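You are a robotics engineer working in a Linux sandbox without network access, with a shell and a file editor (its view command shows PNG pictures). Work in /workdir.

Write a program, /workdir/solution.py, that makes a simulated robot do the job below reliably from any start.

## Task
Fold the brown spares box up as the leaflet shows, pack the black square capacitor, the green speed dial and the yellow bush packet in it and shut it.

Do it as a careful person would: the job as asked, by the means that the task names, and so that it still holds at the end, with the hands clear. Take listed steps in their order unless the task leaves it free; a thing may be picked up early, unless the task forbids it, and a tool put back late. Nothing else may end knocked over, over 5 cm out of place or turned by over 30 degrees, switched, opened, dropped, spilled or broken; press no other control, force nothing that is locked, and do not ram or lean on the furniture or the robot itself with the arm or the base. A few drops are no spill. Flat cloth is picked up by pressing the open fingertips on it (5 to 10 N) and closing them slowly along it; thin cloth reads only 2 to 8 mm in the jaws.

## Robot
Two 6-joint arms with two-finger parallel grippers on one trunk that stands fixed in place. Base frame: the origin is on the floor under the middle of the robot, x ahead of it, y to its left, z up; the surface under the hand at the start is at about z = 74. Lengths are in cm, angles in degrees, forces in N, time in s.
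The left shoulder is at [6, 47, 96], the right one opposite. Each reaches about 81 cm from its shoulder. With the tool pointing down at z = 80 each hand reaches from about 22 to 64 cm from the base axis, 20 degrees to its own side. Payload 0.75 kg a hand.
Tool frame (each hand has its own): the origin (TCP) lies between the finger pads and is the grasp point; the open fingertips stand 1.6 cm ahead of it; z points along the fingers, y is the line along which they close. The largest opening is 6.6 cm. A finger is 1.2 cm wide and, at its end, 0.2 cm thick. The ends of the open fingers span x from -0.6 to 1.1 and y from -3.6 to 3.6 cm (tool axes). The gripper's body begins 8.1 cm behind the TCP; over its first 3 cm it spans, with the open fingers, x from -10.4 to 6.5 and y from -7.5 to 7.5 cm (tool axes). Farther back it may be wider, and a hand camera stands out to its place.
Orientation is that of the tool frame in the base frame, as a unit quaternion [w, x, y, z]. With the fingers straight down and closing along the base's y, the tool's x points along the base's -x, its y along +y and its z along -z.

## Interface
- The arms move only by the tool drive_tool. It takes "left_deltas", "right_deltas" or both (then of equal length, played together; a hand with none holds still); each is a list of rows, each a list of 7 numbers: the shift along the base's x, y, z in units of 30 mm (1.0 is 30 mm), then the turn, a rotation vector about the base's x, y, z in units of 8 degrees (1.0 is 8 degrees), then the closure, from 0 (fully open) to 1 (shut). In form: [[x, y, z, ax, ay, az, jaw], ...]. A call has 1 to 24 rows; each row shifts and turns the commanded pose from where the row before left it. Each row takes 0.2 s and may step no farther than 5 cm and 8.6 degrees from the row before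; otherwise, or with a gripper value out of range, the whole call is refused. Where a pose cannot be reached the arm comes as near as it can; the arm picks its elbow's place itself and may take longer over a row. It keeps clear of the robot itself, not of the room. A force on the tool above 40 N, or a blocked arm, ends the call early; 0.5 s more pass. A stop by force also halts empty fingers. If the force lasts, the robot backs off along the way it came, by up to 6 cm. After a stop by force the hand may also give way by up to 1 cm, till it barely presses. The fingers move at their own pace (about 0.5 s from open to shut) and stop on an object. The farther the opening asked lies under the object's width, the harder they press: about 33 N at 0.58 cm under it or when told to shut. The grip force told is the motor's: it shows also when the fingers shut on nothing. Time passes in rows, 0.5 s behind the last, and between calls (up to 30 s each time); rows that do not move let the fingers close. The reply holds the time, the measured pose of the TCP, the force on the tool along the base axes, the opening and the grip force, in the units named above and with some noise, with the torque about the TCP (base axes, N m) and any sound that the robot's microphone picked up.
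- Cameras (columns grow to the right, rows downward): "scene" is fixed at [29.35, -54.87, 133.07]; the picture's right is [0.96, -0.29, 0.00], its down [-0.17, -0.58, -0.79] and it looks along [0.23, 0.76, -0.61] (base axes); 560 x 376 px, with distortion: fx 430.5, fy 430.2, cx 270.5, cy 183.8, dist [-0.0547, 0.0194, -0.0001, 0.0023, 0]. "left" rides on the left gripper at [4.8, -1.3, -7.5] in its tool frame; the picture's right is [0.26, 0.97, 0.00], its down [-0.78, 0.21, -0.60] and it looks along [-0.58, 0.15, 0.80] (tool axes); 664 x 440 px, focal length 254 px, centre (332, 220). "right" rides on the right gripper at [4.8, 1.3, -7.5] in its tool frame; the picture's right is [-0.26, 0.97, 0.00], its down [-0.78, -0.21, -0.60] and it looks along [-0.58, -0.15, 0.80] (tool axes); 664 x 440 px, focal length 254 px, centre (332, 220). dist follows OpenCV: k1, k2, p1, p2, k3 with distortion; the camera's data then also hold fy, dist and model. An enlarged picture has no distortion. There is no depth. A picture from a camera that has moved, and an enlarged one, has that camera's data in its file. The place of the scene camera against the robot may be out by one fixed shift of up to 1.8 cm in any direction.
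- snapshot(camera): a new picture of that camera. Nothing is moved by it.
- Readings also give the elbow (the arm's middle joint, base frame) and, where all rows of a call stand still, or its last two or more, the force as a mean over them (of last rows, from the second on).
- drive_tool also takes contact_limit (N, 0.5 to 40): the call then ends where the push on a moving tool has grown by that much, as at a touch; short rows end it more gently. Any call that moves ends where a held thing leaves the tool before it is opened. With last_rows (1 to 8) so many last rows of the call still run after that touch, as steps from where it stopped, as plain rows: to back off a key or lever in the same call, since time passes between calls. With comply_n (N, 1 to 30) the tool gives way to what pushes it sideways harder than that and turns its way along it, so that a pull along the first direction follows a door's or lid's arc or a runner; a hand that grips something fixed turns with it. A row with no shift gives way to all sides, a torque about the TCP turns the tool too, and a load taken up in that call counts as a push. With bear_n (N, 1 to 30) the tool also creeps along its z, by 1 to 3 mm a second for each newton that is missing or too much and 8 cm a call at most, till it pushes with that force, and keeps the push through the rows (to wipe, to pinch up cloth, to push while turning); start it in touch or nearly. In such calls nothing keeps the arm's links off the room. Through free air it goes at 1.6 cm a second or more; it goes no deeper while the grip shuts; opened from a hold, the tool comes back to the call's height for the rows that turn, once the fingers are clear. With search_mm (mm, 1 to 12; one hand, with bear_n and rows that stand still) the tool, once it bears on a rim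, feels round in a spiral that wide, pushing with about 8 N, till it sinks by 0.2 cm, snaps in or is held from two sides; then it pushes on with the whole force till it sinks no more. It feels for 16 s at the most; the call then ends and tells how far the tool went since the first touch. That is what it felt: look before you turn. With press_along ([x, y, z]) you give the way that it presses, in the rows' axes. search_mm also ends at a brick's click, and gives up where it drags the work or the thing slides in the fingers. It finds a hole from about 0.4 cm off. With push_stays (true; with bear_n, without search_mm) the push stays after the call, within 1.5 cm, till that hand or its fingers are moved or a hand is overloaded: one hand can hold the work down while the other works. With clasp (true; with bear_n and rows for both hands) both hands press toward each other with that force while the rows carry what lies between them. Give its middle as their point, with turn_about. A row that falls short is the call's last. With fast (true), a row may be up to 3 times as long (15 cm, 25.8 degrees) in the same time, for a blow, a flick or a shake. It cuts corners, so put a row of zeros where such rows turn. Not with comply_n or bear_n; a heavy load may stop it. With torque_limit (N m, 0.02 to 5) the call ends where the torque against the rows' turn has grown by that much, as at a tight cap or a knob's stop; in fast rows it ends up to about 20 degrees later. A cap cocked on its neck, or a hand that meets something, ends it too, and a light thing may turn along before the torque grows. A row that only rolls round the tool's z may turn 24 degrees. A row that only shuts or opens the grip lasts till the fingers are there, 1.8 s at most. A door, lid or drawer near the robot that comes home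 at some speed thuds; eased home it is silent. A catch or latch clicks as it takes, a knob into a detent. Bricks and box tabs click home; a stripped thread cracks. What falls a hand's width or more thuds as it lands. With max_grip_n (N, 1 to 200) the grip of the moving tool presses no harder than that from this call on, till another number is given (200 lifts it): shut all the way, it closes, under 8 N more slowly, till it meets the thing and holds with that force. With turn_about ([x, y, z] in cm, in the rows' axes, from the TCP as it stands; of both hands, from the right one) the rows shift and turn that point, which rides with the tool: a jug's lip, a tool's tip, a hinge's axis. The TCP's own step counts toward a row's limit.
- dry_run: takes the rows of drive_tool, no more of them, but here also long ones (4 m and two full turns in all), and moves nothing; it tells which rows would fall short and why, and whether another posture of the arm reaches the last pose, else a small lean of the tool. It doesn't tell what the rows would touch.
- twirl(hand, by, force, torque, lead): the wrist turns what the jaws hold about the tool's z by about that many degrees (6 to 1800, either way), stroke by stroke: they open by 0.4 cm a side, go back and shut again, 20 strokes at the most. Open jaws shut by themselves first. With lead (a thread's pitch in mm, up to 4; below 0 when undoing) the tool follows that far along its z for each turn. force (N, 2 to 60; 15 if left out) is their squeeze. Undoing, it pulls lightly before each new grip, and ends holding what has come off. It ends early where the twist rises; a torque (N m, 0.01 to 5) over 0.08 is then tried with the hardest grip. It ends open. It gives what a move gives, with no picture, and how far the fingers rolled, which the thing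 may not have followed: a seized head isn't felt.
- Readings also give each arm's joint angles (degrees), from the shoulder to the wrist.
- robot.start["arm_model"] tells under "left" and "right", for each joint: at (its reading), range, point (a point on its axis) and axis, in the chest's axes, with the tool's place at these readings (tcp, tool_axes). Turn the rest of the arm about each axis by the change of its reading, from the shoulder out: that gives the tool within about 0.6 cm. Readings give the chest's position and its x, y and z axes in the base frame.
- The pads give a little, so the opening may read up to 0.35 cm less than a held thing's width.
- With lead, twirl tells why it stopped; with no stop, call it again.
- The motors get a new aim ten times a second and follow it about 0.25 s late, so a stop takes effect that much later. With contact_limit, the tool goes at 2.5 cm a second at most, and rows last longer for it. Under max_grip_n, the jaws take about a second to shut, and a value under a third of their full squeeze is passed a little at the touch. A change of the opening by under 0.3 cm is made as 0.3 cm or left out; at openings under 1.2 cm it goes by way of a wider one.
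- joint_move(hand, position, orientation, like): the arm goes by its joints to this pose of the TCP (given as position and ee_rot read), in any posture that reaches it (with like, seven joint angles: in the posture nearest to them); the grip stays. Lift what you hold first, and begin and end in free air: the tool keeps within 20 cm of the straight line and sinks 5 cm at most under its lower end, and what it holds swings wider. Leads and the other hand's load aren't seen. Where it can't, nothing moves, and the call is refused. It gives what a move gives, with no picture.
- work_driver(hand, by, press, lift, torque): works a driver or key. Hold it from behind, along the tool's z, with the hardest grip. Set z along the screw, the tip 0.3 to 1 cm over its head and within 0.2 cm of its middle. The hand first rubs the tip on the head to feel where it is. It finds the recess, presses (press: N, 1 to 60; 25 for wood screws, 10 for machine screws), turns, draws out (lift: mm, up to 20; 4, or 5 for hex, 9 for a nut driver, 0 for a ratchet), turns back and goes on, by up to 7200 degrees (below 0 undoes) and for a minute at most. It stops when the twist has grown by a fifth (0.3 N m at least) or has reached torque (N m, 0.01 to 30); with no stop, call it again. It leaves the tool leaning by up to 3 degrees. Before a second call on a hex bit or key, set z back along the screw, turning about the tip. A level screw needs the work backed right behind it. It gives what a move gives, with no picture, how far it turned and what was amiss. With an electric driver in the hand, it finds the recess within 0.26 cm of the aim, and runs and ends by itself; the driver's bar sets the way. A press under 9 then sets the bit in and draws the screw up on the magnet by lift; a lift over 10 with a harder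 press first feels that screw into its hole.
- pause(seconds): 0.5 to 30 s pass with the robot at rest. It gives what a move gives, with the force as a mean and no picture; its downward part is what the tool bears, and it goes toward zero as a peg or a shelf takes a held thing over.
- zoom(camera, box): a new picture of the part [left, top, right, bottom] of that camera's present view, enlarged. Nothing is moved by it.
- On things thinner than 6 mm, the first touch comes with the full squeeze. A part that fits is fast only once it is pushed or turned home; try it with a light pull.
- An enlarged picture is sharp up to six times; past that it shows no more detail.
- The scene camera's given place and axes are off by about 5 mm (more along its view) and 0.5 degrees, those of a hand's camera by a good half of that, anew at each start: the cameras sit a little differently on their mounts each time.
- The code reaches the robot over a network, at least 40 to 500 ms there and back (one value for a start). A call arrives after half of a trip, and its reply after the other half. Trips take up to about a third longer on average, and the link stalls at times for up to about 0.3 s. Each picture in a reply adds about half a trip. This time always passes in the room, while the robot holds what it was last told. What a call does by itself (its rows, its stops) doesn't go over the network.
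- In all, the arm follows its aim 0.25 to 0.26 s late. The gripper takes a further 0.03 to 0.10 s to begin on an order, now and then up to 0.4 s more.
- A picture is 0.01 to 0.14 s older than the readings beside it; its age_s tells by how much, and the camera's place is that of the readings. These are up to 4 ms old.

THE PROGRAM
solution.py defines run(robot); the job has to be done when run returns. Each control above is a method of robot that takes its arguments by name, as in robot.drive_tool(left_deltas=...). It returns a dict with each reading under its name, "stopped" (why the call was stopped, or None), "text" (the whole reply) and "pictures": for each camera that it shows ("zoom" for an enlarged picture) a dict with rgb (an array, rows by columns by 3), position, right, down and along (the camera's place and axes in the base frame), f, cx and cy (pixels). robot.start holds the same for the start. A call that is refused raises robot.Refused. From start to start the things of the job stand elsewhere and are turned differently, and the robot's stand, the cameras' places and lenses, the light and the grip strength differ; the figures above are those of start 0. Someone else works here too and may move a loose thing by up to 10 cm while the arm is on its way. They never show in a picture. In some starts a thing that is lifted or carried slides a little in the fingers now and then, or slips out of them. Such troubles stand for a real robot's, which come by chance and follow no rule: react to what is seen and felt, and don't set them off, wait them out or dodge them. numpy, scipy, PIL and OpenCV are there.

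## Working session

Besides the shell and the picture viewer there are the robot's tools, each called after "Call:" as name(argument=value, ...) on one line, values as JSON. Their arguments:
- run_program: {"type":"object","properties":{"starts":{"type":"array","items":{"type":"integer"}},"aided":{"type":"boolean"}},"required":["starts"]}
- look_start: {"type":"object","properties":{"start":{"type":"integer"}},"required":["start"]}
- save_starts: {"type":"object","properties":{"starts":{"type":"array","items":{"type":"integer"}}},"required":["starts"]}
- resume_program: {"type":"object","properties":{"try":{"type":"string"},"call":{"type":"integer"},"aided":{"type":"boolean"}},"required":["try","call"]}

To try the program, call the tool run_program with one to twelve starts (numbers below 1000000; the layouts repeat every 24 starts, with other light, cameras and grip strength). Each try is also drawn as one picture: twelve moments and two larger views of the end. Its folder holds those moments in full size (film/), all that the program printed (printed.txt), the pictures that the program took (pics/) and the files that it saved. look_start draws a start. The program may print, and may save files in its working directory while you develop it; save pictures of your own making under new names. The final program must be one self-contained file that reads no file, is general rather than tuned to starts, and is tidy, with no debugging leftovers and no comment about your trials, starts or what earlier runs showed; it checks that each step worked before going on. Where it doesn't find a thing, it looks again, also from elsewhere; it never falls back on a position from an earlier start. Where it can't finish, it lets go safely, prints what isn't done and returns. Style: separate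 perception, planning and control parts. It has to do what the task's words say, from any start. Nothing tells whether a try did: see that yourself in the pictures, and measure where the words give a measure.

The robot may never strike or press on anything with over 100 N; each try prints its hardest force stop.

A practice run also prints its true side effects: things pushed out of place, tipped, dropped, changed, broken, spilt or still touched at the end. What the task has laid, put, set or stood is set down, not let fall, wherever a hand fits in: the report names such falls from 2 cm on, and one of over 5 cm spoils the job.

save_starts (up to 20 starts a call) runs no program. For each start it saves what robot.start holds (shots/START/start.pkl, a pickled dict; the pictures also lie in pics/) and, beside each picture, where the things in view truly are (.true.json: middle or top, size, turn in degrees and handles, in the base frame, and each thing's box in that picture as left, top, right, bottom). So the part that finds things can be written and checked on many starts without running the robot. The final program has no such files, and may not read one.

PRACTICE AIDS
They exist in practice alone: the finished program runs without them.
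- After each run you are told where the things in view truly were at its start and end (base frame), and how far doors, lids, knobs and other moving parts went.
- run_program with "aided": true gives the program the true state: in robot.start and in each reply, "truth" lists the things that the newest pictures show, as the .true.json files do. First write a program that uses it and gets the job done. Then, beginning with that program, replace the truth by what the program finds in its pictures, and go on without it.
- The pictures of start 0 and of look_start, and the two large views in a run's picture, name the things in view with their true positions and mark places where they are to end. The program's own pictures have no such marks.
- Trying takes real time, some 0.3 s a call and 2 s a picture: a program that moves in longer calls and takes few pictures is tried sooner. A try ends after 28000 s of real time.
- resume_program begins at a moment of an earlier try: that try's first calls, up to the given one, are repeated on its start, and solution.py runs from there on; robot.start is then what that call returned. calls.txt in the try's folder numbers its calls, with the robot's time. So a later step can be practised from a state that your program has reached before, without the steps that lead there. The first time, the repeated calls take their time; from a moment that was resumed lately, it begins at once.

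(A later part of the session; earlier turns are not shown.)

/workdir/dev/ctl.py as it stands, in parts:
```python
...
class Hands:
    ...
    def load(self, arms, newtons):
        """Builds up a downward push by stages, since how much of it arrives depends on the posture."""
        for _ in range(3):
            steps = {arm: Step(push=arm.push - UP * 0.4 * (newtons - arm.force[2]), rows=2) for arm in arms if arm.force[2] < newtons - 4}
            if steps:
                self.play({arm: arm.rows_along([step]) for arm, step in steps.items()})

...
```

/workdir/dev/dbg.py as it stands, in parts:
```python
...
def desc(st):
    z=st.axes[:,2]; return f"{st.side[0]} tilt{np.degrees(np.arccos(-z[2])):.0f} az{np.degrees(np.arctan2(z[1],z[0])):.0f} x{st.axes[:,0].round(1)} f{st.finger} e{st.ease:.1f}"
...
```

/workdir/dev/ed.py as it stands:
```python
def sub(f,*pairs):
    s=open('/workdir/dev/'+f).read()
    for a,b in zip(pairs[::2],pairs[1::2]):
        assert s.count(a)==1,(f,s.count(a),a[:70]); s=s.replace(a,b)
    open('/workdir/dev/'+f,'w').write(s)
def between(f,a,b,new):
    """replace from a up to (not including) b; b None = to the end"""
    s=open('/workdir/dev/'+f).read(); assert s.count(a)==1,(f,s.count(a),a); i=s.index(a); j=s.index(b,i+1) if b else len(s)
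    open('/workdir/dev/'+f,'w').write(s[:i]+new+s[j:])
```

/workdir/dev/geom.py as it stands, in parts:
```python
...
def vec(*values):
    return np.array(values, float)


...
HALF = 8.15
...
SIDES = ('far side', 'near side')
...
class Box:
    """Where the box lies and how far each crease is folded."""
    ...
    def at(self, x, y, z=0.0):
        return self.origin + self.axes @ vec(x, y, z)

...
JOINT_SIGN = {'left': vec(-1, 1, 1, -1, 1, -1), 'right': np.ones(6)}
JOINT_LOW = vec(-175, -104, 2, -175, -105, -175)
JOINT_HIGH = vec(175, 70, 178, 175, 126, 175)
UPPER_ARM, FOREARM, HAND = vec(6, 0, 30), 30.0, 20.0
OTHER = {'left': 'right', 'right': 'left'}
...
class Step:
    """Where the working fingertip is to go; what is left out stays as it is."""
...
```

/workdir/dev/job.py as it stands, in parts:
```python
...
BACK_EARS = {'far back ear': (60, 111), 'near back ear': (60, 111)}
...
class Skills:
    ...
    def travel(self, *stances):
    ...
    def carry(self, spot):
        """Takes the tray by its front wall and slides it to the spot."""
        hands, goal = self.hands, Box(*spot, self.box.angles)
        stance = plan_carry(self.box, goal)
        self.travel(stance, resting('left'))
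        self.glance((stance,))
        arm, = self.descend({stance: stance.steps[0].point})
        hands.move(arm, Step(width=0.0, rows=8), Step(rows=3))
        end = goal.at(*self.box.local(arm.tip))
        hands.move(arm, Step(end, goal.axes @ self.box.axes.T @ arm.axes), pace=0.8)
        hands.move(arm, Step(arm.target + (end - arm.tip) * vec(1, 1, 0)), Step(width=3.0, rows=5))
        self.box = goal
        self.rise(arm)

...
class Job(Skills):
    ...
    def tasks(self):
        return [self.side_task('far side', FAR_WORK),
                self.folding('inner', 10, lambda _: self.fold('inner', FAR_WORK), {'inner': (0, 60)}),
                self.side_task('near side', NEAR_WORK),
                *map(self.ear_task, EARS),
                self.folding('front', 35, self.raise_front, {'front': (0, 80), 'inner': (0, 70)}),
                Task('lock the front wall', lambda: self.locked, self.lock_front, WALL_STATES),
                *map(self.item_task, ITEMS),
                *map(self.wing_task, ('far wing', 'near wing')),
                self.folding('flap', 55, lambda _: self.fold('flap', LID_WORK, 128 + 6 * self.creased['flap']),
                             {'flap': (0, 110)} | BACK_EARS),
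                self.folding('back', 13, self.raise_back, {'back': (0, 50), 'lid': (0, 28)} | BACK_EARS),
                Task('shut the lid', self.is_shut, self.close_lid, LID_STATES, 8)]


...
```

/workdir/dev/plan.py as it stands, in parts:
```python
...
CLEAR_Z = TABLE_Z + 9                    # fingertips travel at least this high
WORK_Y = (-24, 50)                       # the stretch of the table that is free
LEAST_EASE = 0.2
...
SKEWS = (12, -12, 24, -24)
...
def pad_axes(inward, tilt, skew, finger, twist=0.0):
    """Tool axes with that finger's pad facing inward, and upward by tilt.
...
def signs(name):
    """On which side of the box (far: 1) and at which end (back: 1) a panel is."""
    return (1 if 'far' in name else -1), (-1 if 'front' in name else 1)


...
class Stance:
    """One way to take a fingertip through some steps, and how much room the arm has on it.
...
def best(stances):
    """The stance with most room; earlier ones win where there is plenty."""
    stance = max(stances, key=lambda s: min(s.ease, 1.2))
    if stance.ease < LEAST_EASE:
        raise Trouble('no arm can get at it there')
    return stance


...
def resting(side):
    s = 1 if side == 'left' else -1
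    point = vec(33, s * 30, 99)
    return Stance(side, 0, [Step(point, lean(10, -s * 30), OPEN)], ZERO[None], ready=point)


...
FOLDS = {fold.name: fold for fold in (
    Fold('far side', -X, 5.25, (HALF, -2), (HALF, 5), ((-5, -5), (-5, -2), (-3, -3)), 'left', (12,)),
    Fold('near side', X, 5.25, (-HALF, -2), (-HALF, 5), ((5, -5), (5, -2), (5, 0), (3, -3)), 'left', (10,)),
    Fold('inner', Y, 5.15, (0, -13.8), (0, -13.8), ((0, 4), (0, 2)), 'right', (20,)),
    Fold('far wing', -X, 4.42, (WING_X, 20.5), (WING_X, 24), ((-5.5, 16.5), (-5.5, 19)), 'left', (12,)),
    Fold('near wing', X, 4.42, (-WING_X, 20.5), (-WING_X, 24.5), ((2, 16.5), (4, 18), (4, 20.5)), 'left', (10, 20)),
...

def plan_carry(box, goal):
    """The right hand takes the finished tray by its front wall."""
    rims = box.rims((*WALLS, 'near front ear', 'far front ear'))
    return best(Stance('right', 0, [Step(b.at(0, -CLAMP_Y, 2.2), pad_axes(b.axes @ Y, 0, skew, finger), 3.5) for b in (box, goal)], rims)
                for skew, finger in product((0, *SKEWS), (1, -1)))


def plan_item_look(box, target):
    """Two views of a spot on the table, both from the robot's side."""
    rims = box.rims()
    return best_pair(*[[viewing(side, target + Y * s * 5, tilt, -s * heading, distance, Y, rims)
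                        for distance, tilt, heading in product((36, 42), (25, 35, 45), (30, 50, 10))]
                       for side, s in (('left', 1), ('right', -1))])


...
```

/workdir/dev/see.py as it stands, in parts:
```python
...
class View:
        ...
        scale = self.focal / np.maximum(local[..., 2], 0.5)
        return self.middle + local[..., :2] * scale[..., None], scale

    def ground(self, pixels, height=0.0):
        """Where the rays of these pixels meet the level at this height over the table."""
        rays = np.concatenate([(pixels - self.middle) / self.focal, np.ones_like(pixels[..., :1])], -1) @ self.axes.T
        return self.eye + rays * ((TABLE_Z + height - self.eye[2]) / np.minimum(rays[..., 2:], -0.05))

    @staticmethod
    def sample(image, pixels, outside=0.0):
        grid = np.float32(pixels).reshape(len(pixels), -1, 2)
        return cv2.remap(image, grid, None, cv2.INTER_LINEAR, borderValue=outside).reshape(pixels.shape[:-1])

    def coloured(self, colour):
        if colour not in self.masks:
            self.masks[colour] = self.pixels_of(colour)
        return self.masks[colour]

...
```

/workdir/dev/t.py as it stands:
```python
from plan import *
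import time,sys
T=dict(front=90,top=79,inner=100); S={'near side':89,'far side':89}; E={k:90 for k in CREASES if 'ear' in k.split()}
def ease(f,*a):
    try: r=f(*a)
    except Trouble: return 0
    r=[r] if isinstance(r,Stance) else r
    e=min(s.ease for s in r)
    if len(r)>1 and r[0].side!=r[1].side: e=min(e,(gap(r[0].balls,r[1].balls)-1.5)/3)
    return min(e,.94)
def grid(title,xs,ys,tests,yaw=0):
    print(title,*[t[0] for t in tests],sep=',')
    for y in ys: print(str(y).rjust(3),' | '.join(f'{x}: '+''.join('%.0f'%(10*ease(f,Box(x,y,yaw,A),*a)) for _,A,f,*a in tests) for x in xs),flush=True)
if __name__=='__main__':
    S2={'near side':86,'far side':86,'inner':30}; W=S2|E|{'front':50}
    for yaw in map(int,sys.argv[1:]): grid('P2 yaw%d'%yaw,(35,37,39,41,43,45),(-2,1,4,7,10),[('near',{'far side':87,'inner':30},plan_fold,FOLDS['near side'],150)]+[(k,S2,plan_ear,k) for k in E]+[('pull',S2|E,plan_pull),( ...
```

View /workdir/dev/m.png

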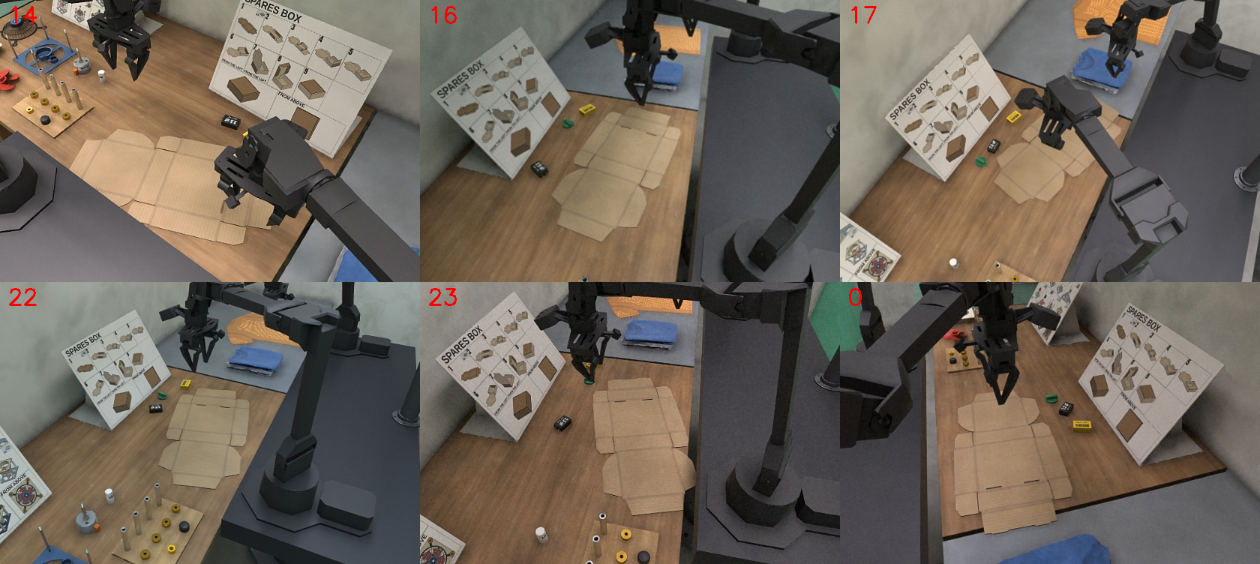

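```bash
cd /workdir/dev; python - <<'E'
import pickle,numpy as np,cv2
for k in range(24):
    s=pickle.load(open(f'/workdir/shots/{k}/start.pkl','rb')); o=[]
    for c,p in s['pictures'].items():
        l=np.log(p['rgb'].astype(float)+6); m=np.uint8(l[...,2]-l[...,0]>0.6); m=cv2.morphologyEx(m,cv2.MORPH_OPEN,np.ones((3,3)))
        v,u=np.nonzero(m)
        if len(u)<50: continue
        r=np.outer((u-p['cx'])/p['f'],p['right'])+np.outer((v-p['cy'])/p['f'],p['down'])+p['along']; e=np.array(p['position'])
        g=e+r*((77.5-e[2])/r[:,2])[:,None]; g=g[(g[:,1]<0)&(g[:,1]>-50)]
        if len(g)>50: o.append(f'{c[0]} y{np.percentile(g[:,1],99):.0f} x{np.percentile(g[:,0],1):.0f}-{np.percentile(g[:,0],99):.0f}')
    print(k,*o,end=' | ')
E
```

```text
0 s y-23 x32-50 r y-22 x26-45 | 1 s y-26 x30-42 r y-24 x27-45 | 2 s y-24 x30-45 r y-23 x25-44 | 3 s y-22 x29-49 r y-22 x28-45 | 4 s y-25 x29-41 r y-25 x29-44 | 5 s y-24 x29-47 r y-23 x29-48 | 6 r y-29 x31-45 | 7 s y-24 x30-36 r y-23 x28-36 | 8 s y-28 x37-55 r y-33 x33-47 | 9 r y-23 x27-45 | 10 s y-23 x35-54 r y-25 x35-56 | 11 r y-28 x32-47 | 12 s y-26 x29-47 r y-24 x29-47 | 13 s y-25 x29-44 r y-23 x29-47 | 14 s y-19 x34-50 r y-20 x28-39 | 15 s y-25 x30-47 r y-25 x27-46 | 16 s y-24 x30-39 r y-27 x30-49 | 17 s y-26 x27-47 r y-24 x27-45 | 18 r y-25 x27-45 | 19 s y-26 x33-39 r y-29 x32-41 l y-24 x46-49 | 20 r y-24 x29-44 | 21 r y-24 x27-44 | 22 s y-26 x30-50 r y-24 x29-49 | 23 s y-24 x28-46 r y-23 x28-43 | 
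```

```bash
cd /workdir/dev; python - <<'E'
from ed import *
between('plan.py','def plan_carry(box, goal):','def plan_item_look','''def plan_carry(box, goal):
    """A hand takes the finished tray by a side wall. A squeeze on the front wall would work its tabs loose."""
    stances = []
    for name, (side, y) in product(SIDES, (('right', -2), ('left', 2))):
        s, _ = signs(name)
        rims = np.vstack([b.rims([name]) for b in (box, goal)])
        stances += [Stance(side, 0, [Step(b.at(s * HALF, y, 3.2), pad_axes(b.axes @ X, 0, skew, finger), 3.2) for b in (box, goal)], rims)
                    for skew, finger in product((0, *SKEWS, 36, -36), (1, -1))]
    return best(stances)


''')
sub('plan.py',"WORK_Y = (-24, 50) ","WORK_Y = (-17, 50) ")
sub('geom.py',"JOINT_LOW = vec(-175, -104, 2, -175, -105, -175)\n","")
between('see.py',"    def ground(self","    @staticmethod\n    def sample","")
sub('job.py',"self.travel(stance, resting('left'))","self.travel(stance, resting(OTHER[stance.side]))",
'"""Takes the tray by its front wall and slides it to the spot."""','"""Takes the tray by a side wall and slides it to the spot."""',
"{'back': (0, 50), 'lid': (0, 28)} | BACK_EARS","{'back': (0, 50)} | BACK_EARS")
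E
cat > t7.py <<'E'
from t import *
from dbg import desc
A=T|S|E; W={'far wing':96}; W2=W|{'near wing':96}; F=W2|{'flap':68}
if sys.argv[1]=='a':
    for yaw in (-3,4): grid('yaw%d'%yaw,(38,40,42),(-6,-4.5,-3,-1),[('fw',A,plan_fold,FOLDS['far wing'],170),('nw',A|W,plan_fold,FOLDS['near wing'],170),('flap',A|W2,plan_fold,FOLDS['flap'],128),('lift',A|F,plan_lift),('shut',A|F|{'back':22},plan_shut),('press',A|F|{'back':88,'lid':86,'flap':94},plan_lid_press),('carry',A|F|{'back':22},lambda b:plan_carry(b,Box(40,-4.5,-3,b.angles)))],yaw)
    for a,b in (((43.5,8,3),(35,-3,0)),((40,9,-3),(35,-3,0)),((35,-3,0),(40,-4.5,-3)),((35,-3,0),(35,9,0)),((41,-3,5),(40,-4.5,-3)),((37,-10,5),(40,-4.5,-3))): print(a,b,desc(plan_carry(Box(*a,A),Box(*b,A))))
else:
    S2={'near side':86,'far side':86,'inner':30}; W=S2|E|{'front':50}
    for yaw in (-4,3): grid('P2 yaw%d'%yaw,(38,40,42,44),(4,6,8,10,12),[('near',{'far side':87,'inner':30},plan_fold,FOLDS['near side'],150)]+[(k,S2,plan_ear,k) for k in E]+[('pull',S2|E,plan_pull),('nudge n',W,plan_nudge,'near side',93),('f',W,plan_nudge,'far side',93),('roll',W,plan_roll)],yaw)
E
(python t7.py a > o1.txt 2>&1 &  python t7.py b > o2.txt 2>&1; wait); cat o1.txt o2.txt
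```

```text
yaw-3,fw,nw,flap,lift,shut,press,carry
 -6 38: 9697799 | 40: 9799999 | 42: 9698999
-4.5 38: 9699999 | 40: 9699999 | 42: 9699999
 -3 38: 9599999 | 40: 9689999 | 42: 9669999
 -1 38: 9479999 | 40: 8379999 | 42: 8049999
yaw4,fw,nw,flap,lift,shut,press,carry
 -6 38: 9097899 | 40: 9097899 | 42: 9598899
-4.5 38: 9099999 | 40: 9097999 | 42: 9598999
 -3 38: 9099999 | 40: 9099999 | 42: 9598999
 -1 38: 9099999 | 40: 9079999 | 42: 9359999
(43.5, 8, 3) (35, -3, 0) r tilt12 az93 x[-0.1  1.   0.2] f0 e1.3
(40, 9, -3) (35, -3, 0) r tilt12 az87 x[-0.1 -1.  -0.2] f0 e1.3
(35, -3, 0) (40, -4.5, -3) r tilt12 az90 x[ 0.  -1.  -0.2] f0 e1.9
(35, -3, 0) (35, 9, 0) r tilt12 az90 x[ 0.  -1.  -0.2] f0 e1.2
(41, -3, 5) (40, -4.5, -3) r tilt0 az0 x[ 0.1 -1.   0. ] f0 e2.4
(37, -10, 5) (40, -4.5, -3) l tilt12 az-85 x[-0.1  1.  -0.2] f0 e1.4
P2 yaw-4,near,near front ear,near back ear,far front ear,far back ear,pull,nudge n,f,roll
  4 38: 099990995 | 40: 699990995 | 42: 999890995 | 44: 999880965
  6 38: 099990995 | 40: 599890995 | 42: 999890995 | 44: 999880995
  8 38: 099896995 | 40: 599896995 | 42: 999896795 | 44: 999697695
 10 38: 099897895 | 40: 499897895 | 42: 999797785 | 44: 999097465
 12 38: 099897785 | 40: 499897665 | 42: 999396464 | 44: 989096350
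P2 yaw3,near,near front ear,near back ear,far front ear,far back ear,pull,nudge n,f,roll
  4 38: 099890995 | 40: 099890995 | 42: 999890995 | 44: 999290995
  6 38: 099890995 | 40: 499890995 | 42: 999590995 | 44: 999090895
  8 38: 099895995 | 40: 499795995 | 42: 999095795 | 44: 899095795
 10 38: 099897795 | 40: 499398795 | 42: 899099695 | 44: 899098475
 12 38: 098498695 | 40: 499099465 | 42: 899098465 | 44: 789098362
```

```bash
cd /workdir/dev; ls; wc -l geom.py plan.py see.py ctl.py job.py
```

```text
C
L
M
R.pkl
S
__pycache__
a.png
all0.png
all1.png
b.png
build.py
cal.pkl
chk.py
ctl.py
ctl_083.py
ctl_084.py
ctl_old.py
dbg.py
dbg_old.py
e.py
e1.py
e10.py
e11.py
e12.py
e13.py
e14.py
e15.py
e2.py
e3.py
e4.py
e5.py
e6.py
e7.py
e8.py
e9.py
ed.py
geo.py
geom.py
geom_084.py
job.py
job_081.py
job_083.py
job_084.py
job_old.py
kin.py
lay.py
lib0.py
lib1.py
lib2.py
lib3.py
m.png
mont.py
o1.txt
o2.txt
opt.py
plan.py
plan_083.py
plan_084.py
plan_old.py
s1.py
s10.py
s11.py
s12.py
s13.py
s14.py
s15.py
s16.py
s17.py
s18.py
s19.py
s2.py
s20.py
s21.py
s3.py
s4.py
s5.py
s6.py
s7.py
s8.py
s9.py
see.py
see_083.py
see_084.py
stub
t.py
t2.py
t3.py
t4.py
t5.py
t6.py
t7.py
t8.py
vis0.py
x.py
   264 geom.py
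   492 plan.py
   483 see.py
   241 ctl.py
   531 job.py
  2011 total
```

```bash
cd /workdir/dev; cat job.py
```

```text
from collections import Counter
from collections.abc import Callable
from contextlib import suppress
from itertools import takewhile
from see import *
from ctl import *

# ---------------------------------------------------------------- the job

EMPTY = 0.3     # the jaws read less than this when they hold nothing
# Where the box has to lie (x, y, yaw) for the arms to get at its parts.
FAR_WORK, NEAR_WORK, WALL_WORK = (34.5, 9.5, 0), (41.6, 2, 0), (40.3, 2, 0)
PACKING, LID_WORK = (35, -3, 0), (40, -4.5, -3)
EARS = {'far front ear': 140, 'near front ear': 132, 'far back ear': 133, 'near back ear': 131}     # how far each is swept
BACK_EARS = {'far back ear': (60, 111), 'near back ear': (60, 111)}
# How the creases may lie after an attempt at the front wall, and at the lid.
WALL_STATES = ({'front': (86, 92), 'top': (76, 84), 'inner': (96, 104)},
               {'front': (30, 70), 'top': (0, 20), 'inner': (10, 60)}, {'front': (35, 92), 'top': (15, 66), 'inner': (50, 125)})
LID_STATES = ({'back': (86, 92), 'lid': (68, 98), 'flap': (84, 110)}, {'back': (10, 40), 'lid': (0, 2), 'flap': (50, 80)},
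              {'back': (36, 54), 'lid': (0, 30), 'flap': (50, 80)}, {'back': (44, 60), 'lid': (28, 64), 'flap': (20, 80)})


class Skills:
    """The things that the hands can do to the box. Each ends with the fingertips up in the air."""

    def __init__(self, robot):
        self.hands = Hands(robot)
        self.arms = self.hands.arms
        self.eyes = Eyes(robot, self.arms)
        self.box = Box(38, 10, 0)
        self.locked, self.pressed_home, self.creased = False, False, Counter()
        self.views, self.items = [], {}

    def travel(self, *stances):
        now = {side: arm.aim for side, arm in self.arms.items()}
        for stance in stances:
            arm = self.arms[stance.side]
            arm.finger, arm.width = stance.finger, stance.ready.width
        widths = {side: arm.width for side, arm in self.arms.items()}
        for leg in plan_route(now, {stance.side: stance.start for stance in stances}, widths, self.box.rims()):
            self.hands.swing({self.arms[side]: q for side, q in leg.items()})

    def views_from(self, stances):
        self.travel(*stances)
        return [self.eyes.take(stance.side) for stance in stances]

    def look(self, guesses=({},)):
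        """Stands back and sees how the box is now."""
        fits = []
        for focus, distance in (((-2, 4), 40), ((0, 0), 43), ((0, 12), 43)):
            with suppress(Trouble):
                fits.append(self.eyes.track(self.views_from(plan_look(self.box, focus, distance)), self.box, guesses))
                if fits[-1].quality > 0.75:
                    break
        fit = max(fits, key=lambda fit: fit.quality, default=None)
        if fit is None or fit.quality < 0.5:
            raise Trouble('the box is not to be seen')
        self.box, self.views = fit.box, fit.views

    def glance(self, stances, unsure=(), views=None):
        """Makes sure, from where the hands are, that the box lies as the stances expect."""
        fit = self.eyes.confirm(views or [self.eyes.take(stance.side) for stance in stances], self.box, dict(unsure))
        if fit.shown > 30 and fit.quality < 0.42:
            raise Trouble('the box has moved')
        for stance in stances:
            stance.follow_box(self.box, fit.box)
        self.box = fit.box

    def arrange(self, spot, planner, *details):
        """The plan for a piece of work. The box is first moved to the spot if it lies badly for it."""
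        for _ in range(6):
            if self.box.is_near(*spot, 6 if self.locked else 9):
                with suppress(Trouble):
                    return planner(self.box, *details)
            (self.carry if self.locked else self.drag)(spot)
            self.look()
        raise Trouble('the box does not come to lie where the arms get at it')

    def descend(self, points):
        """Takes the tip of each stance over its point, and down to it."""
        arms = {stance: self.arms[stance.side] for stance in points}
        self.hands.play({arms[stance]: arms[stance].rows_along([Step(vec(*point[:2], max(arms[stance].tip[2], point[2])), stance.steps[0].axes),
                                                               Step(point + UP)], 3) for stance, point in points.items()})
        self.hands.settle({arms[stance]: point for stance, point in points.items()})
        return list(arms.values())

    def alight(self, points):
        arms = self.descend({stance: point + UP * 0.8 for stance, point in points.items()})
        self.hands.land(arms)
        return arms

    def rise(self, *arms):
        self.hands.back_off({arm: UP * max(3, CLEAR_Z - arm.tip[2]) for arm in arms})

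    def begin(self, worker, holder, newtons, brace=ZERO):
        """Brings both hands over the box, and has the holder press it on the table."""
        self.travel(worker, holder)
        self.glance((worker, holder))
        held, = self.alight({holder: holder.steps[0].point})
        self.hands.press(held, newtons, brace)
        self.glance((worker,))
        return self.arms[worker.side], held

    def drag(self, spot):
        """Slides the blank toward the spot with both hands."""
        hands, newtons = self.hands, 14
        goal = Box(*spot[:2], self.box.yaw + np.clip(spot[2] - self.box.yaw, -28, 28), self.box.angles)
        stances = plan_drag(self.box, goal)
        self.travel(*stances)
        self.glance(stances)
        arms = self.alight({stance: stance.steps[0].point for stance in stances})
        ends = {arm: goal.at(*self.box.local(arm.tip)) for arm in arms}
        hands.load(arms, newtons)
        downs = {arm: arm.push for arm in arms}
        try:
            for _ in range(4):
                lags = {arm: (end - arm.tip) * vec(1, 1, 0) for arm, end in ends.items()}
                most = max(map(np.linalg.norm, lags.values()))
                if most < 0.6:
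                    break
                hands.bear({arm: [Step(arm.target + lag * 0.1, push=downs[arm] + lag / most * newtons / 2, rows=4),
                                  Step(arm.target + lag, rows=int(most / 0.4) + 2)] for arm, lag in lags.items()}, newtons)
            hands.bear({arm: [Step(push=downs[arm], rows=3)] for arm in arms}, newtons)
        finally:
            self.box = goal.shifted(np.mean([arm.tip - end for arm, end in ends.items()], 0))
        self.rise(*arms)

    def pry(self, fold, stance, preload, newtons=12):
        """Presses a pad against the panel's cut edge and lifts it by friction."""
        hands, inward = self.hands, self.box.axes @ fold.inward
        arm, = self.alight({stance: self.box.at(*fold.pry_at) - inward * (fold.width + 1.2)})
        start, along = arm.tip, np.cross(UP, inward)
        onward = lambda shift: arm.target + shift - along * 0.6 * ((arm.tip - start) @ along)
        past_edge = lambda: (arm.tip - start) @ inward > 2.3
        for count in range(6):
            before = arm.tip
            hands.bear({arm: [Step(onward(inward * 0.7), rows=3)]}, 2)
            if count and (arm.tip - before) @ inward < 0.25 or past_edge():
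                break
        for _ in range(3):
            missing = preload + arm.force @ inward
            if missing < 2 or past_edge():
                break
            hands.bear({arm: [Step(push=arm.push + inward * missing * 0.8, rows=4)]}, 2)
        floor, angle = arm.tip[2], 0
        for _ in range(0 if past_edge() else 12):
            to_crease, before = inward * cosd(angle) - UP * sind(angle), arm.tip
            hands.bear({arm: [Step(onward((inward * sind(angle + 5) + UP * cosd(angle + 5)) * 0.7), rows=4)]}, newtons, to_crease)
            angle = np.degrees(np.arcsin(np.clip((arm.tip[2] - floor) / fold.width, 0, 1)))
            if angle > 50 or (arm.tip - before) @ to_crease > 1.2:
                break
        hands.back_off({arm: -inward * 4 + UP})
        hands.move(arm, Step(vec(*arm.tip[:2], CLEAR_Z + 1)))

    def crease(self, fold, stance, limit, dwell):
        """Folds a lifted panel over to the limit, so far that it springs back to about upright."""
        hands, box = self.hands, self.box
        inward, angle = box.axes @ fold.inward, np.clip(box.angles[fold.name], 25, 75)
        point = lambda a: fold.point(box, fold.crease_at, a)
        step = lambda a: Step(point(a), push=(inward * sind(a) + UP * cosd(a)) * np.interp(a, (angle, 170), (1, 8)))
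        arm, = self.descend({stance: point(angle) - inward * 1.5})
        hands.move(arm, *map(step, np.arange(angle + 5, limit, 7)), step(limit), pace=0.7)
        hands.wait(dwell)
        self.creased[fold.name] += 1
        hands.move(arm, *map(step, np.arange(limit - 10, 85, -10)), Step(point(80) - inward * 1.5, push=ZERO), pace=1)
        self.rise(arm)

    def fold(self, name, spot, limit=None, dwell=0):
        """Lifts a panel off the table and, with a limit, creases it."""
        fold = FOLDS[name]
        worker, holder = self.arrange(spot, plan_fold, fold, limit or 60)
        _, held = self.begin(worker, holder, 23, -6 * self.box.axes @ fold.inward)
        lifted = 17 if limit else 10
        for more in (0, 0, -3):
            if self.box.angles[name] < lifted:
                self.pry(fold, worker, fold.preload + more)
                target = fold.point(self.box, fold.pry_at, 0) + self.box.axes @ fold.inward * 4
                peeks = [plan_peek(self.box, target, holder, headings) for headings in ((100, 90, 110, 80, 70), (45, 60, 30))]
                self.glance((worker,), {name: (0, 80)}, [self.views_from([peek])[0] for peek in peeks])
                if limit or self.box.angles[name] < lifted:
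                    self.travel(worker)
        if limit and self.box.angles[name] >= lifted:
            self.crease(fold, worker, limit, dwell)
            self.box = self.box.folded({name: 0.58 * limit})
        self.rise(held)

    def fold_ear(self, name, reach):
        """Sweeps an ear of a standing side wall into the box."""
        worker, holder = self.arrange(LID_WORK if self.locked else WALL_WORK, plan_ear, name)
        arm, held = self.begin(worker, holder, 14)
        point = lambda *where: ear_point(self.box, name, *where)
        first = min(self.box.angles[name], 60)
        self.descend({worker: point(first - 40, 5.5)})
        angles = np.linspace(max(first, 0), reach, int(reach - max(first, 0)) // 17 + 1)
        self.hands.follow({arm: [Step(point(a), width=np.interp(a, (0, 50), (OPEN, 3.5))) for a in angles]}, 0.6)
        self.hands.wait(8)
        self.creased[name] += 1
        self.hands.move(arm, *[Step(point(a)) for a in np.arange(reach - 15, 29, -15)], Step(point(20, 5)), pace=1)
        self.box = self.box.folded({name: 85})
        self.rise(arm)
        self.rise(held)

    def nudge(self, name, angle):
        worker, holder = self.arrange(WALL_WORK, plan_nudge, name, angle)
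        arm, held = self.begin(worker, holder, 14)
        start, end = (step.point for step in worker.steps)
        self.descend({worker: start})
        self.hands.follow({arm: [Step(point) for point in np.linspace(start, end, 4)[1:]]}, 0.5)
        self.hands.move(arm, Step(start), pace=0.6)
        self.rise(arm)
        self.rise(held)

    def pull(self):
        """Raises the front wall by the inner wall."""
        hands = self.hands
        worker, holder = self.arrange(WALL_WORK, plan_pull)
        arm, held = self.begin(worker, holder, 22)
        steps, box = worker.steps, self.box
        self.descend({worker: steps[0].point})
        upright = [Step(FOLDS['inner'].point(box, (0, -14.1), a)) for a in np.arange(box.angles['inner'] + 10, 65, 15)]
        hands.follow({arm: upright + [Step(steps[1].point)]}, 0.6)
        hands.move(arm, Step(width=0.0, rows=10), Step(rows=3))
        hands.follow({arm: steps[2:]}, 0.5)
        hands.wait(10)
        hands.move(arm, Step(width=2.0, rows=4), Step(arm.target - box.axes @ Y * 3, width=OPEN), pace=0.6)
        self.box = box.folded({'front': 50, 'top': 2, 'inner': 20})
        self.rise(arm)
        self.rise(held)

    def roll(self):
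        """Rolls the inner wall over the ears, clamps it, and presses on the rim till the tabs click."""
        hands = self.hands
        worker, holder, presser = self.arrange(WALL_WORK, plan_roll)
        planned, clicks = self.box, hands.clicks
        clicked = lambda: hands.clicks >= clicks + 2
        arm, held = self.begin(worker, holder, 15)
        self.descend({worker: worker.steps[0].point})
        try:
            hands.follow({arm: worker.steps[1:]}, 0.5)
            arm.finger = -arm.finger
            hands.move(arm, Step(width=0.0, rows=8), Step(rows=4))
            self.rise(held)
            drawn = self.box.axes @ Y * (self.box.local(arm.tip)[1] + CLAMP_Y)
            self.box = self.box.shifted(drawn).folded({'front': 90, 'top': 70, 'inner': 110})
            presser.follow_box(planned, self.box)
            self.travel(presser)
            hands.settle({held: presser.steps[0].point + UP * 1.2})
            hands.land([held])
            hands.move(arm, Step(width=0.0, rows=2), max_grip_n=5)
            for newtons in takewhile(lambda _: not clicked(), (20, 23, 26, 28)):
                hands.press(held, newtons)
                for _ in takewhile(lambda _: not clicked(), range(2)):
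                    hands.move(arm, Step(width=2.5, rows=4), Step(rows=3), max_grip_n=200)
                    hands.move(arm, Step(width=0.0, rows=4), Step(rows=4))
        finally:
            self.locked = clicked()
        hands.move(arm, Step(width=3.0, rows=5), max_grip_n=200)
        self.rise(arm)
        hands.back_off({held: UP * 4})
        hands.move(held, Step(presser.ready.point))
        if self.locked:
            self.box = self.box.folded({'front': 90, 'top': 81, 'inner': 99, 'near front ear': 90, 'far front ear': 90})

    def carry(self, spot):
        """Takes the tray by a side wall and slides it to the spot."""
        hands, goal = self.hands, Box(*spot, self.box.angles)
        stance = plan_carry(self.box, goal)
        self.travel(stance, resting(OTHER[stance.side]))
        self.glance((stance,))
        arm, = self.descend({stance: stance.steps[0].point})
        hands.move(arm, Step(width=0.0, rows=8), Step(rows=3))
        end = goal.at(*self.box.local(arm.tip))
        hands.move(arm, Step(end, goal.axes @ self.box.axes.T @ arm.axes), pace=0.8)
        hands.move(arm, Step(arm.target + (end - arm.tip) * vec(1, 1, 0)), Step(width=3.0, rows=5))
        self.box = goal
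        self.rise(arm)

    def seek(self, item):
        """Finds the item in the last views of the box, or else from one place after another."""
        views, self.items = self.views, {}
        for spot in ((58, 10), (56, -4), (58, 26), (44, 22), (40, -6), (32, 20), None):
            seen = [find_item(views, each, self.box, vec(50, 10), 34) for each in ITEMS]
            self.items |= {each.name: each for each in seen if each}
            if item.name in self.items:
                return self.items[item.name]
            with suppress(Trouble):
                views = self.views_from(plan_item_look(self.box, vec(*spot, TABLE_Z))) if spot else []
        return None

    def reach_for(self, item):
        """Brings the open fingers round the item. Returns the stances for its old place and for its place in the box."""
        hands, others = self.hands, [other for other in self.items.values() if other.name != item.name]
        for _ in range(3):
            take, put = plan_pack(self.box, item, others)
            self.travel(take, resting(OTHER[take.side]))
            expected, item = item, find_item([self.eyes.take(take.side)], item, self.box, item.place, 12)
            if item is None:
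                raise Trouble('it is not where it was')
            if np.linalg.norm(item.place - expected.place) < 1.5 and abs(wrap(2 * (item.yaw - expected.yaw))) < 30:
                break
        arm, step = self.arms[take.side], take.steps[0]
        point = step.point + item.place - expected.place
        hands.move(arm, Step(width=step.width))
        self.alight({take: point})
        point[2] = arm.tip[2] + (0.8 if item.foot else 0.3)
        hands.back_off({arm: UP * 1.5})
        hands.settle({arm: point}, 0.2)
        take.ready = replace(take.ready, width=0.0)
        return take, put

    def set_down(self, stance):
        """Lowers what the hand holds till it rests, and lets go."""
        arm = self.arms[stance.side]
        if arm.opening > EMPTY:
            self.alight({stance: stance.steps[0].point + UP * 0.8})
        width = min(OPEN, arm.opening + 1.5)
        self.hands.move(arm, Step(width=width, rows=3), Step(rows=3), max_grip_n=200)
        self.rise(arm)

    def pack(self, item):
        """Carries the item into the box. What cannot be taken there is put back."""
        take, put = self.reach_for(item)
        arm = self.arms[take.side]
        try:
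            self.hands.move(arm, Step(width=0.0), Step(rows=8), max_grip_n=item.squeeze)
            self.hands.move(arm, Step(vec(*arm.target[:2], CLEAR_Z + 1)), pace=1.2)
            if arm.opening > EMPTY:
                self.travel(put)
                self.glance((put,))
            self.set_down(put)
        except Trouble:
            if arm.width == 0 and arm.opening > EMPTY:
                self.rise(arm)
                self.travel(take)
                self.set_down(take)
            raise

    def lift_lid(self):
        """Draws the lid up by its flap, so that it stays far enough off the table for a finger to get under it."""
        hands = self.hands
        worker, holder = self.arrange(LID_WORK, plan_lift)
        arm, held = self.begin(worker, holder, 18)
        self.descend({worker: worker.steps[0].point})
        steps = [replace(step, width=0.0) for step in worker.steps]
        hands.move(arm, Step(width=0.0, rows=8), Step(rows=3))
        hands.follow({arm: steps[1:]}, 0.8)
        hands.wait(8)
        hands.move(arm, *steps[-2:2:-1], Step(width=4.0, rows=5), pace=0.8)
        hands.back_off({arm: -arm.axes[:, 2] * 5})
        self.box = self.box.folded({'back': 22})
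        self.rise(held)

    def shut(self):
        """Swings the lid over, tucks its flap in behind the front wall, and presses it home."""
        hands = self.hands
        worker, holder = self.arrange(LID_WORK, plan_shut)
        arm, helper = self.begin(worker, holder, 18)
        self.descend({worker: worker.steps[0].point})
        hands.follow({arm: worker.steps[1:-1]}, 0.9)
        hands.settle({arm: worker.steps[-2].point}, 0.3)
        hands.back_off({helper: UP * 1.2})
        hands.move(helper, Step(helper.tip - helper.axes[:, 2] * 5), Step(self.box.at(-10, -14, 12)))
        self.box = self.box.folded({'back': 90, 'lid': HALF_SHUT})
        peek = plan_peek(self.box, self.box.at(0, -2, 7), worker)
        self.travel(peek)
        self.glance((peek,), {'lid': (37, 76)})
        tucker, offset = plan_tuck(self.box), lid_angle(self.box, arm.tip) - self.box.angles['lid']
        lid = lambda: lid_angle(self.box, arm.tip) - offset
        closing = lambda angles: (straddling(self.box, angle + offset, worker.finger) for angle in angles)
        self.travel(tucker)
        hands.settle({helper: tucker.steps[0].point})
        hands.follow({helper: tucker.steps[1:-1]}, 0.5)
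        angles = np.arange(lid() + 4, 100, 4)
        hands.follow({arm: closing(takewhile(lambda _: lid() < 77, angles)), helper: (Step(tucking(self.box, lid() + 4)) for _ in angles)}, 0.5)
        hands.move(helper, Step(helper.target - self.box.axes @ Y * 4 + UP * 3), pace=1)
        hands.follow({arm: closing((85, 88))}, 0.5)
        self.box = self.box.folded({'lid': 86, 'flap': 94})
        self.press_lid()
        hands.back_off({arm: -arm.axes[:, 2] * 6})

    def press_lid(self):
        stance = plan_lid_press(self.box)
        self.travel(stance)
        arm, = self.descend({stance: stance.steps[0].point})
        self.hands.move(arm, stance.steps[1], pace=0.5)
        self.hands.land([arm], 5)
        self.hands.wait(12)
        self.pressed_home = arm.tip[2] < TABLE_Z + 6.5
        self.rise(arm)

    def recover(self):
        """Lets go of whatever the hands touch, and lifts them."""
        low = [arm for arm in self.arms.values() if arm.tip[2] < CLEAR_Z + 9]
        for arm in low:
            arm.width = min(OPEN, arm.opening + 1.5)
            with suppress(Trouble):
                self.hands.play({arm: [arm.row()] * 5}, max_grip_n=200)
        for arm in low:
            for count, shift in enumerate((UP * 1.5, -arm.axes[:, 2] * 4, UP * 3, UP * 3, UP * 3, UP * 3)):
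                if count < 3 or arm.tip[2] < CLEAR_Z:
                    with suppress(Trouble):
                        self.hands.withdraw(arm, shift)


@dataclass
class Task:
    """A step of the job: how to tell that it is done, how to make an attempt, and how the creases may lie after one."""
    what: str
    done: Callable
    attempt: Callable
    guesses: tuple = ({},)
    tries: int = 6


class Job(Skills):
    """The order of the work. Each step is tried, looked at, and tried again if it has not worked."""

    def ensure(self, task):
        for count in range(task.tries):
            if task.done():
                return
            try:
                task.attempt(count)
            except Trouble as trouble:
                print(f'While trying to {task.what}: {trouble}')
                self.recover()
            self.look(task.guesses)
        if not task.done():
            raise Trouble(f'could not {task.what}')

    def find_box(self):
        for guess in ((38, 10), (36, 24), (44, 0), (48, 14)):
            self.box = Box(*guess, 0)
            views = self.views_from(plan_look(self.box, (0, 6), 42))
            box = self.eyes.discover(views, self.box)
            if box is not None:
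                self.box = box
                for pair in plan_calibration(box):
                    views += self.views_from(pair)
                box = self.eyes.calibrate(views, box)
            if box is not None:
                self.box = box
                return self.look()
        raise Trouble('the flat box is not to be seen')

    def folding(self, name, least, attempt, unsure):
        return Task(f'fold the {name}', lambda: self.box.angles[name] >= least, attempt, (unsure,))

    def side_task(self, name, spot):
        ears = {ear: (-48, 12) for ear in EARS if PANELS[ear][0] == name}
        return self.folding(name, 74, lambda _: self.fold(name, spot, 152 + 5 * self.creased[name], 10), {name: (0, 110)} | ears)

    def ear_task(self, name):
        return self.folding(name, 80, lambda _: self.fold_ear(name, EARS[name] + 10 * min(self.creased[name], 2)), {name: (-20, 124)})

    def wing_task(self, name):
        return self.folding(name, 87, lambda _: self.fold(name, LID_WORK, 170, 1 + 4 * self.creased[name]), {name: (0, 115)})

    def item_task(self, item):
        def packed():
            found = self.seek(item)
            return found is not None and self.box.covers(found.place, 1)

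        def attempt(count):
            if item.name not in self.items:
                self.carry(PACKING + Y * 12 * (count % 2))
            elif not count and not self.box.is_near(*PACKING, 15):
                self.carry(PACKING)
            else:
                self.pack(self.items[item.name])
        return Task(f'pack the {item.name}', packed, attempt, tries=8)

    def stand_sides(self, *wanted):
        """Nudges each side wall once for each of these angles that it falls short of."""
        for name, (count, least) in product(SIDES, enumerate(wanted)):
            if self.box.angles[name] < least:
                self.nudge(name, 97 + 6 * count)
                self.look()

    def raise_front(self, _):
        self.stand_sides(82, 82)
        self.pull()

    def lock_front(self, _):
        self.stand_sides(89, 85)
        self.roll()

    def raise_back(self, _):
        """An ear that stands out over the back wall would hold it down."""
        for name in BACK_EARS:
            if self.box.angles[name] < 84:
                self.fold_ear(name, 112)
                self.look((BACK_EARS,))
        self.lift_lid()

    def is_shut(self):
        return self.pressed_home and self.box.angles['back'] > 80 and self.box.angles['back'] + self.box.angles['lid'] > 175

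    def close_lid(self, _):
        if self.box.angles['back'] > 80 and self.box.angles['lid'] > 74:
            self.press_lid()
        else:
            self.shut()

    def tasks(self):
        return [self.side_task('far side', FAR_WORK),
                self.folding('inner', 10, lambda _: self.fold('inner', FAR_WORK), {'inner': (0, 60)}),
                self.side_task('near side', NEAR_WORK),
                *map(self.ear_task, EARS),
                self.folding('front', 35, self.raise_front, {'front': (0, 80), 'inner': (0, 70)}),
                Task('lock the front wall', lambda: self.locked, self.lock_front, WALL_STATES),
                *map(self.item_task, ITEMS),
                *map(self.wing_task, ('far wing', 'near wing')),
                self.folding('flap', 55, lambda _: self.fold('flap', LID_WORK, 128 + 6 * self.creased['flap']),
                             {'flap': (0, 110)} | BACK_EARS),
                self.folding('back', 13, self.raise_back, {'back': (0, 50)} | BACK_EARS),
                Task('shut the lid', self.is_shut, self.close_lid, LID_STATES, 8)]


def run(robot):
    job = Job(robot)
    left = job.tasks()
    try:
        job.find_box()
        while left:
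            job.ensure(left[0])
            left.pop(0)
        print('The box is folded, packed and shut.')
    except Trouble as trouble:
        job.recover()
        print(f'Stopped: {trouble}. Not done: {", ".join(task.what for task in left)}.')
```

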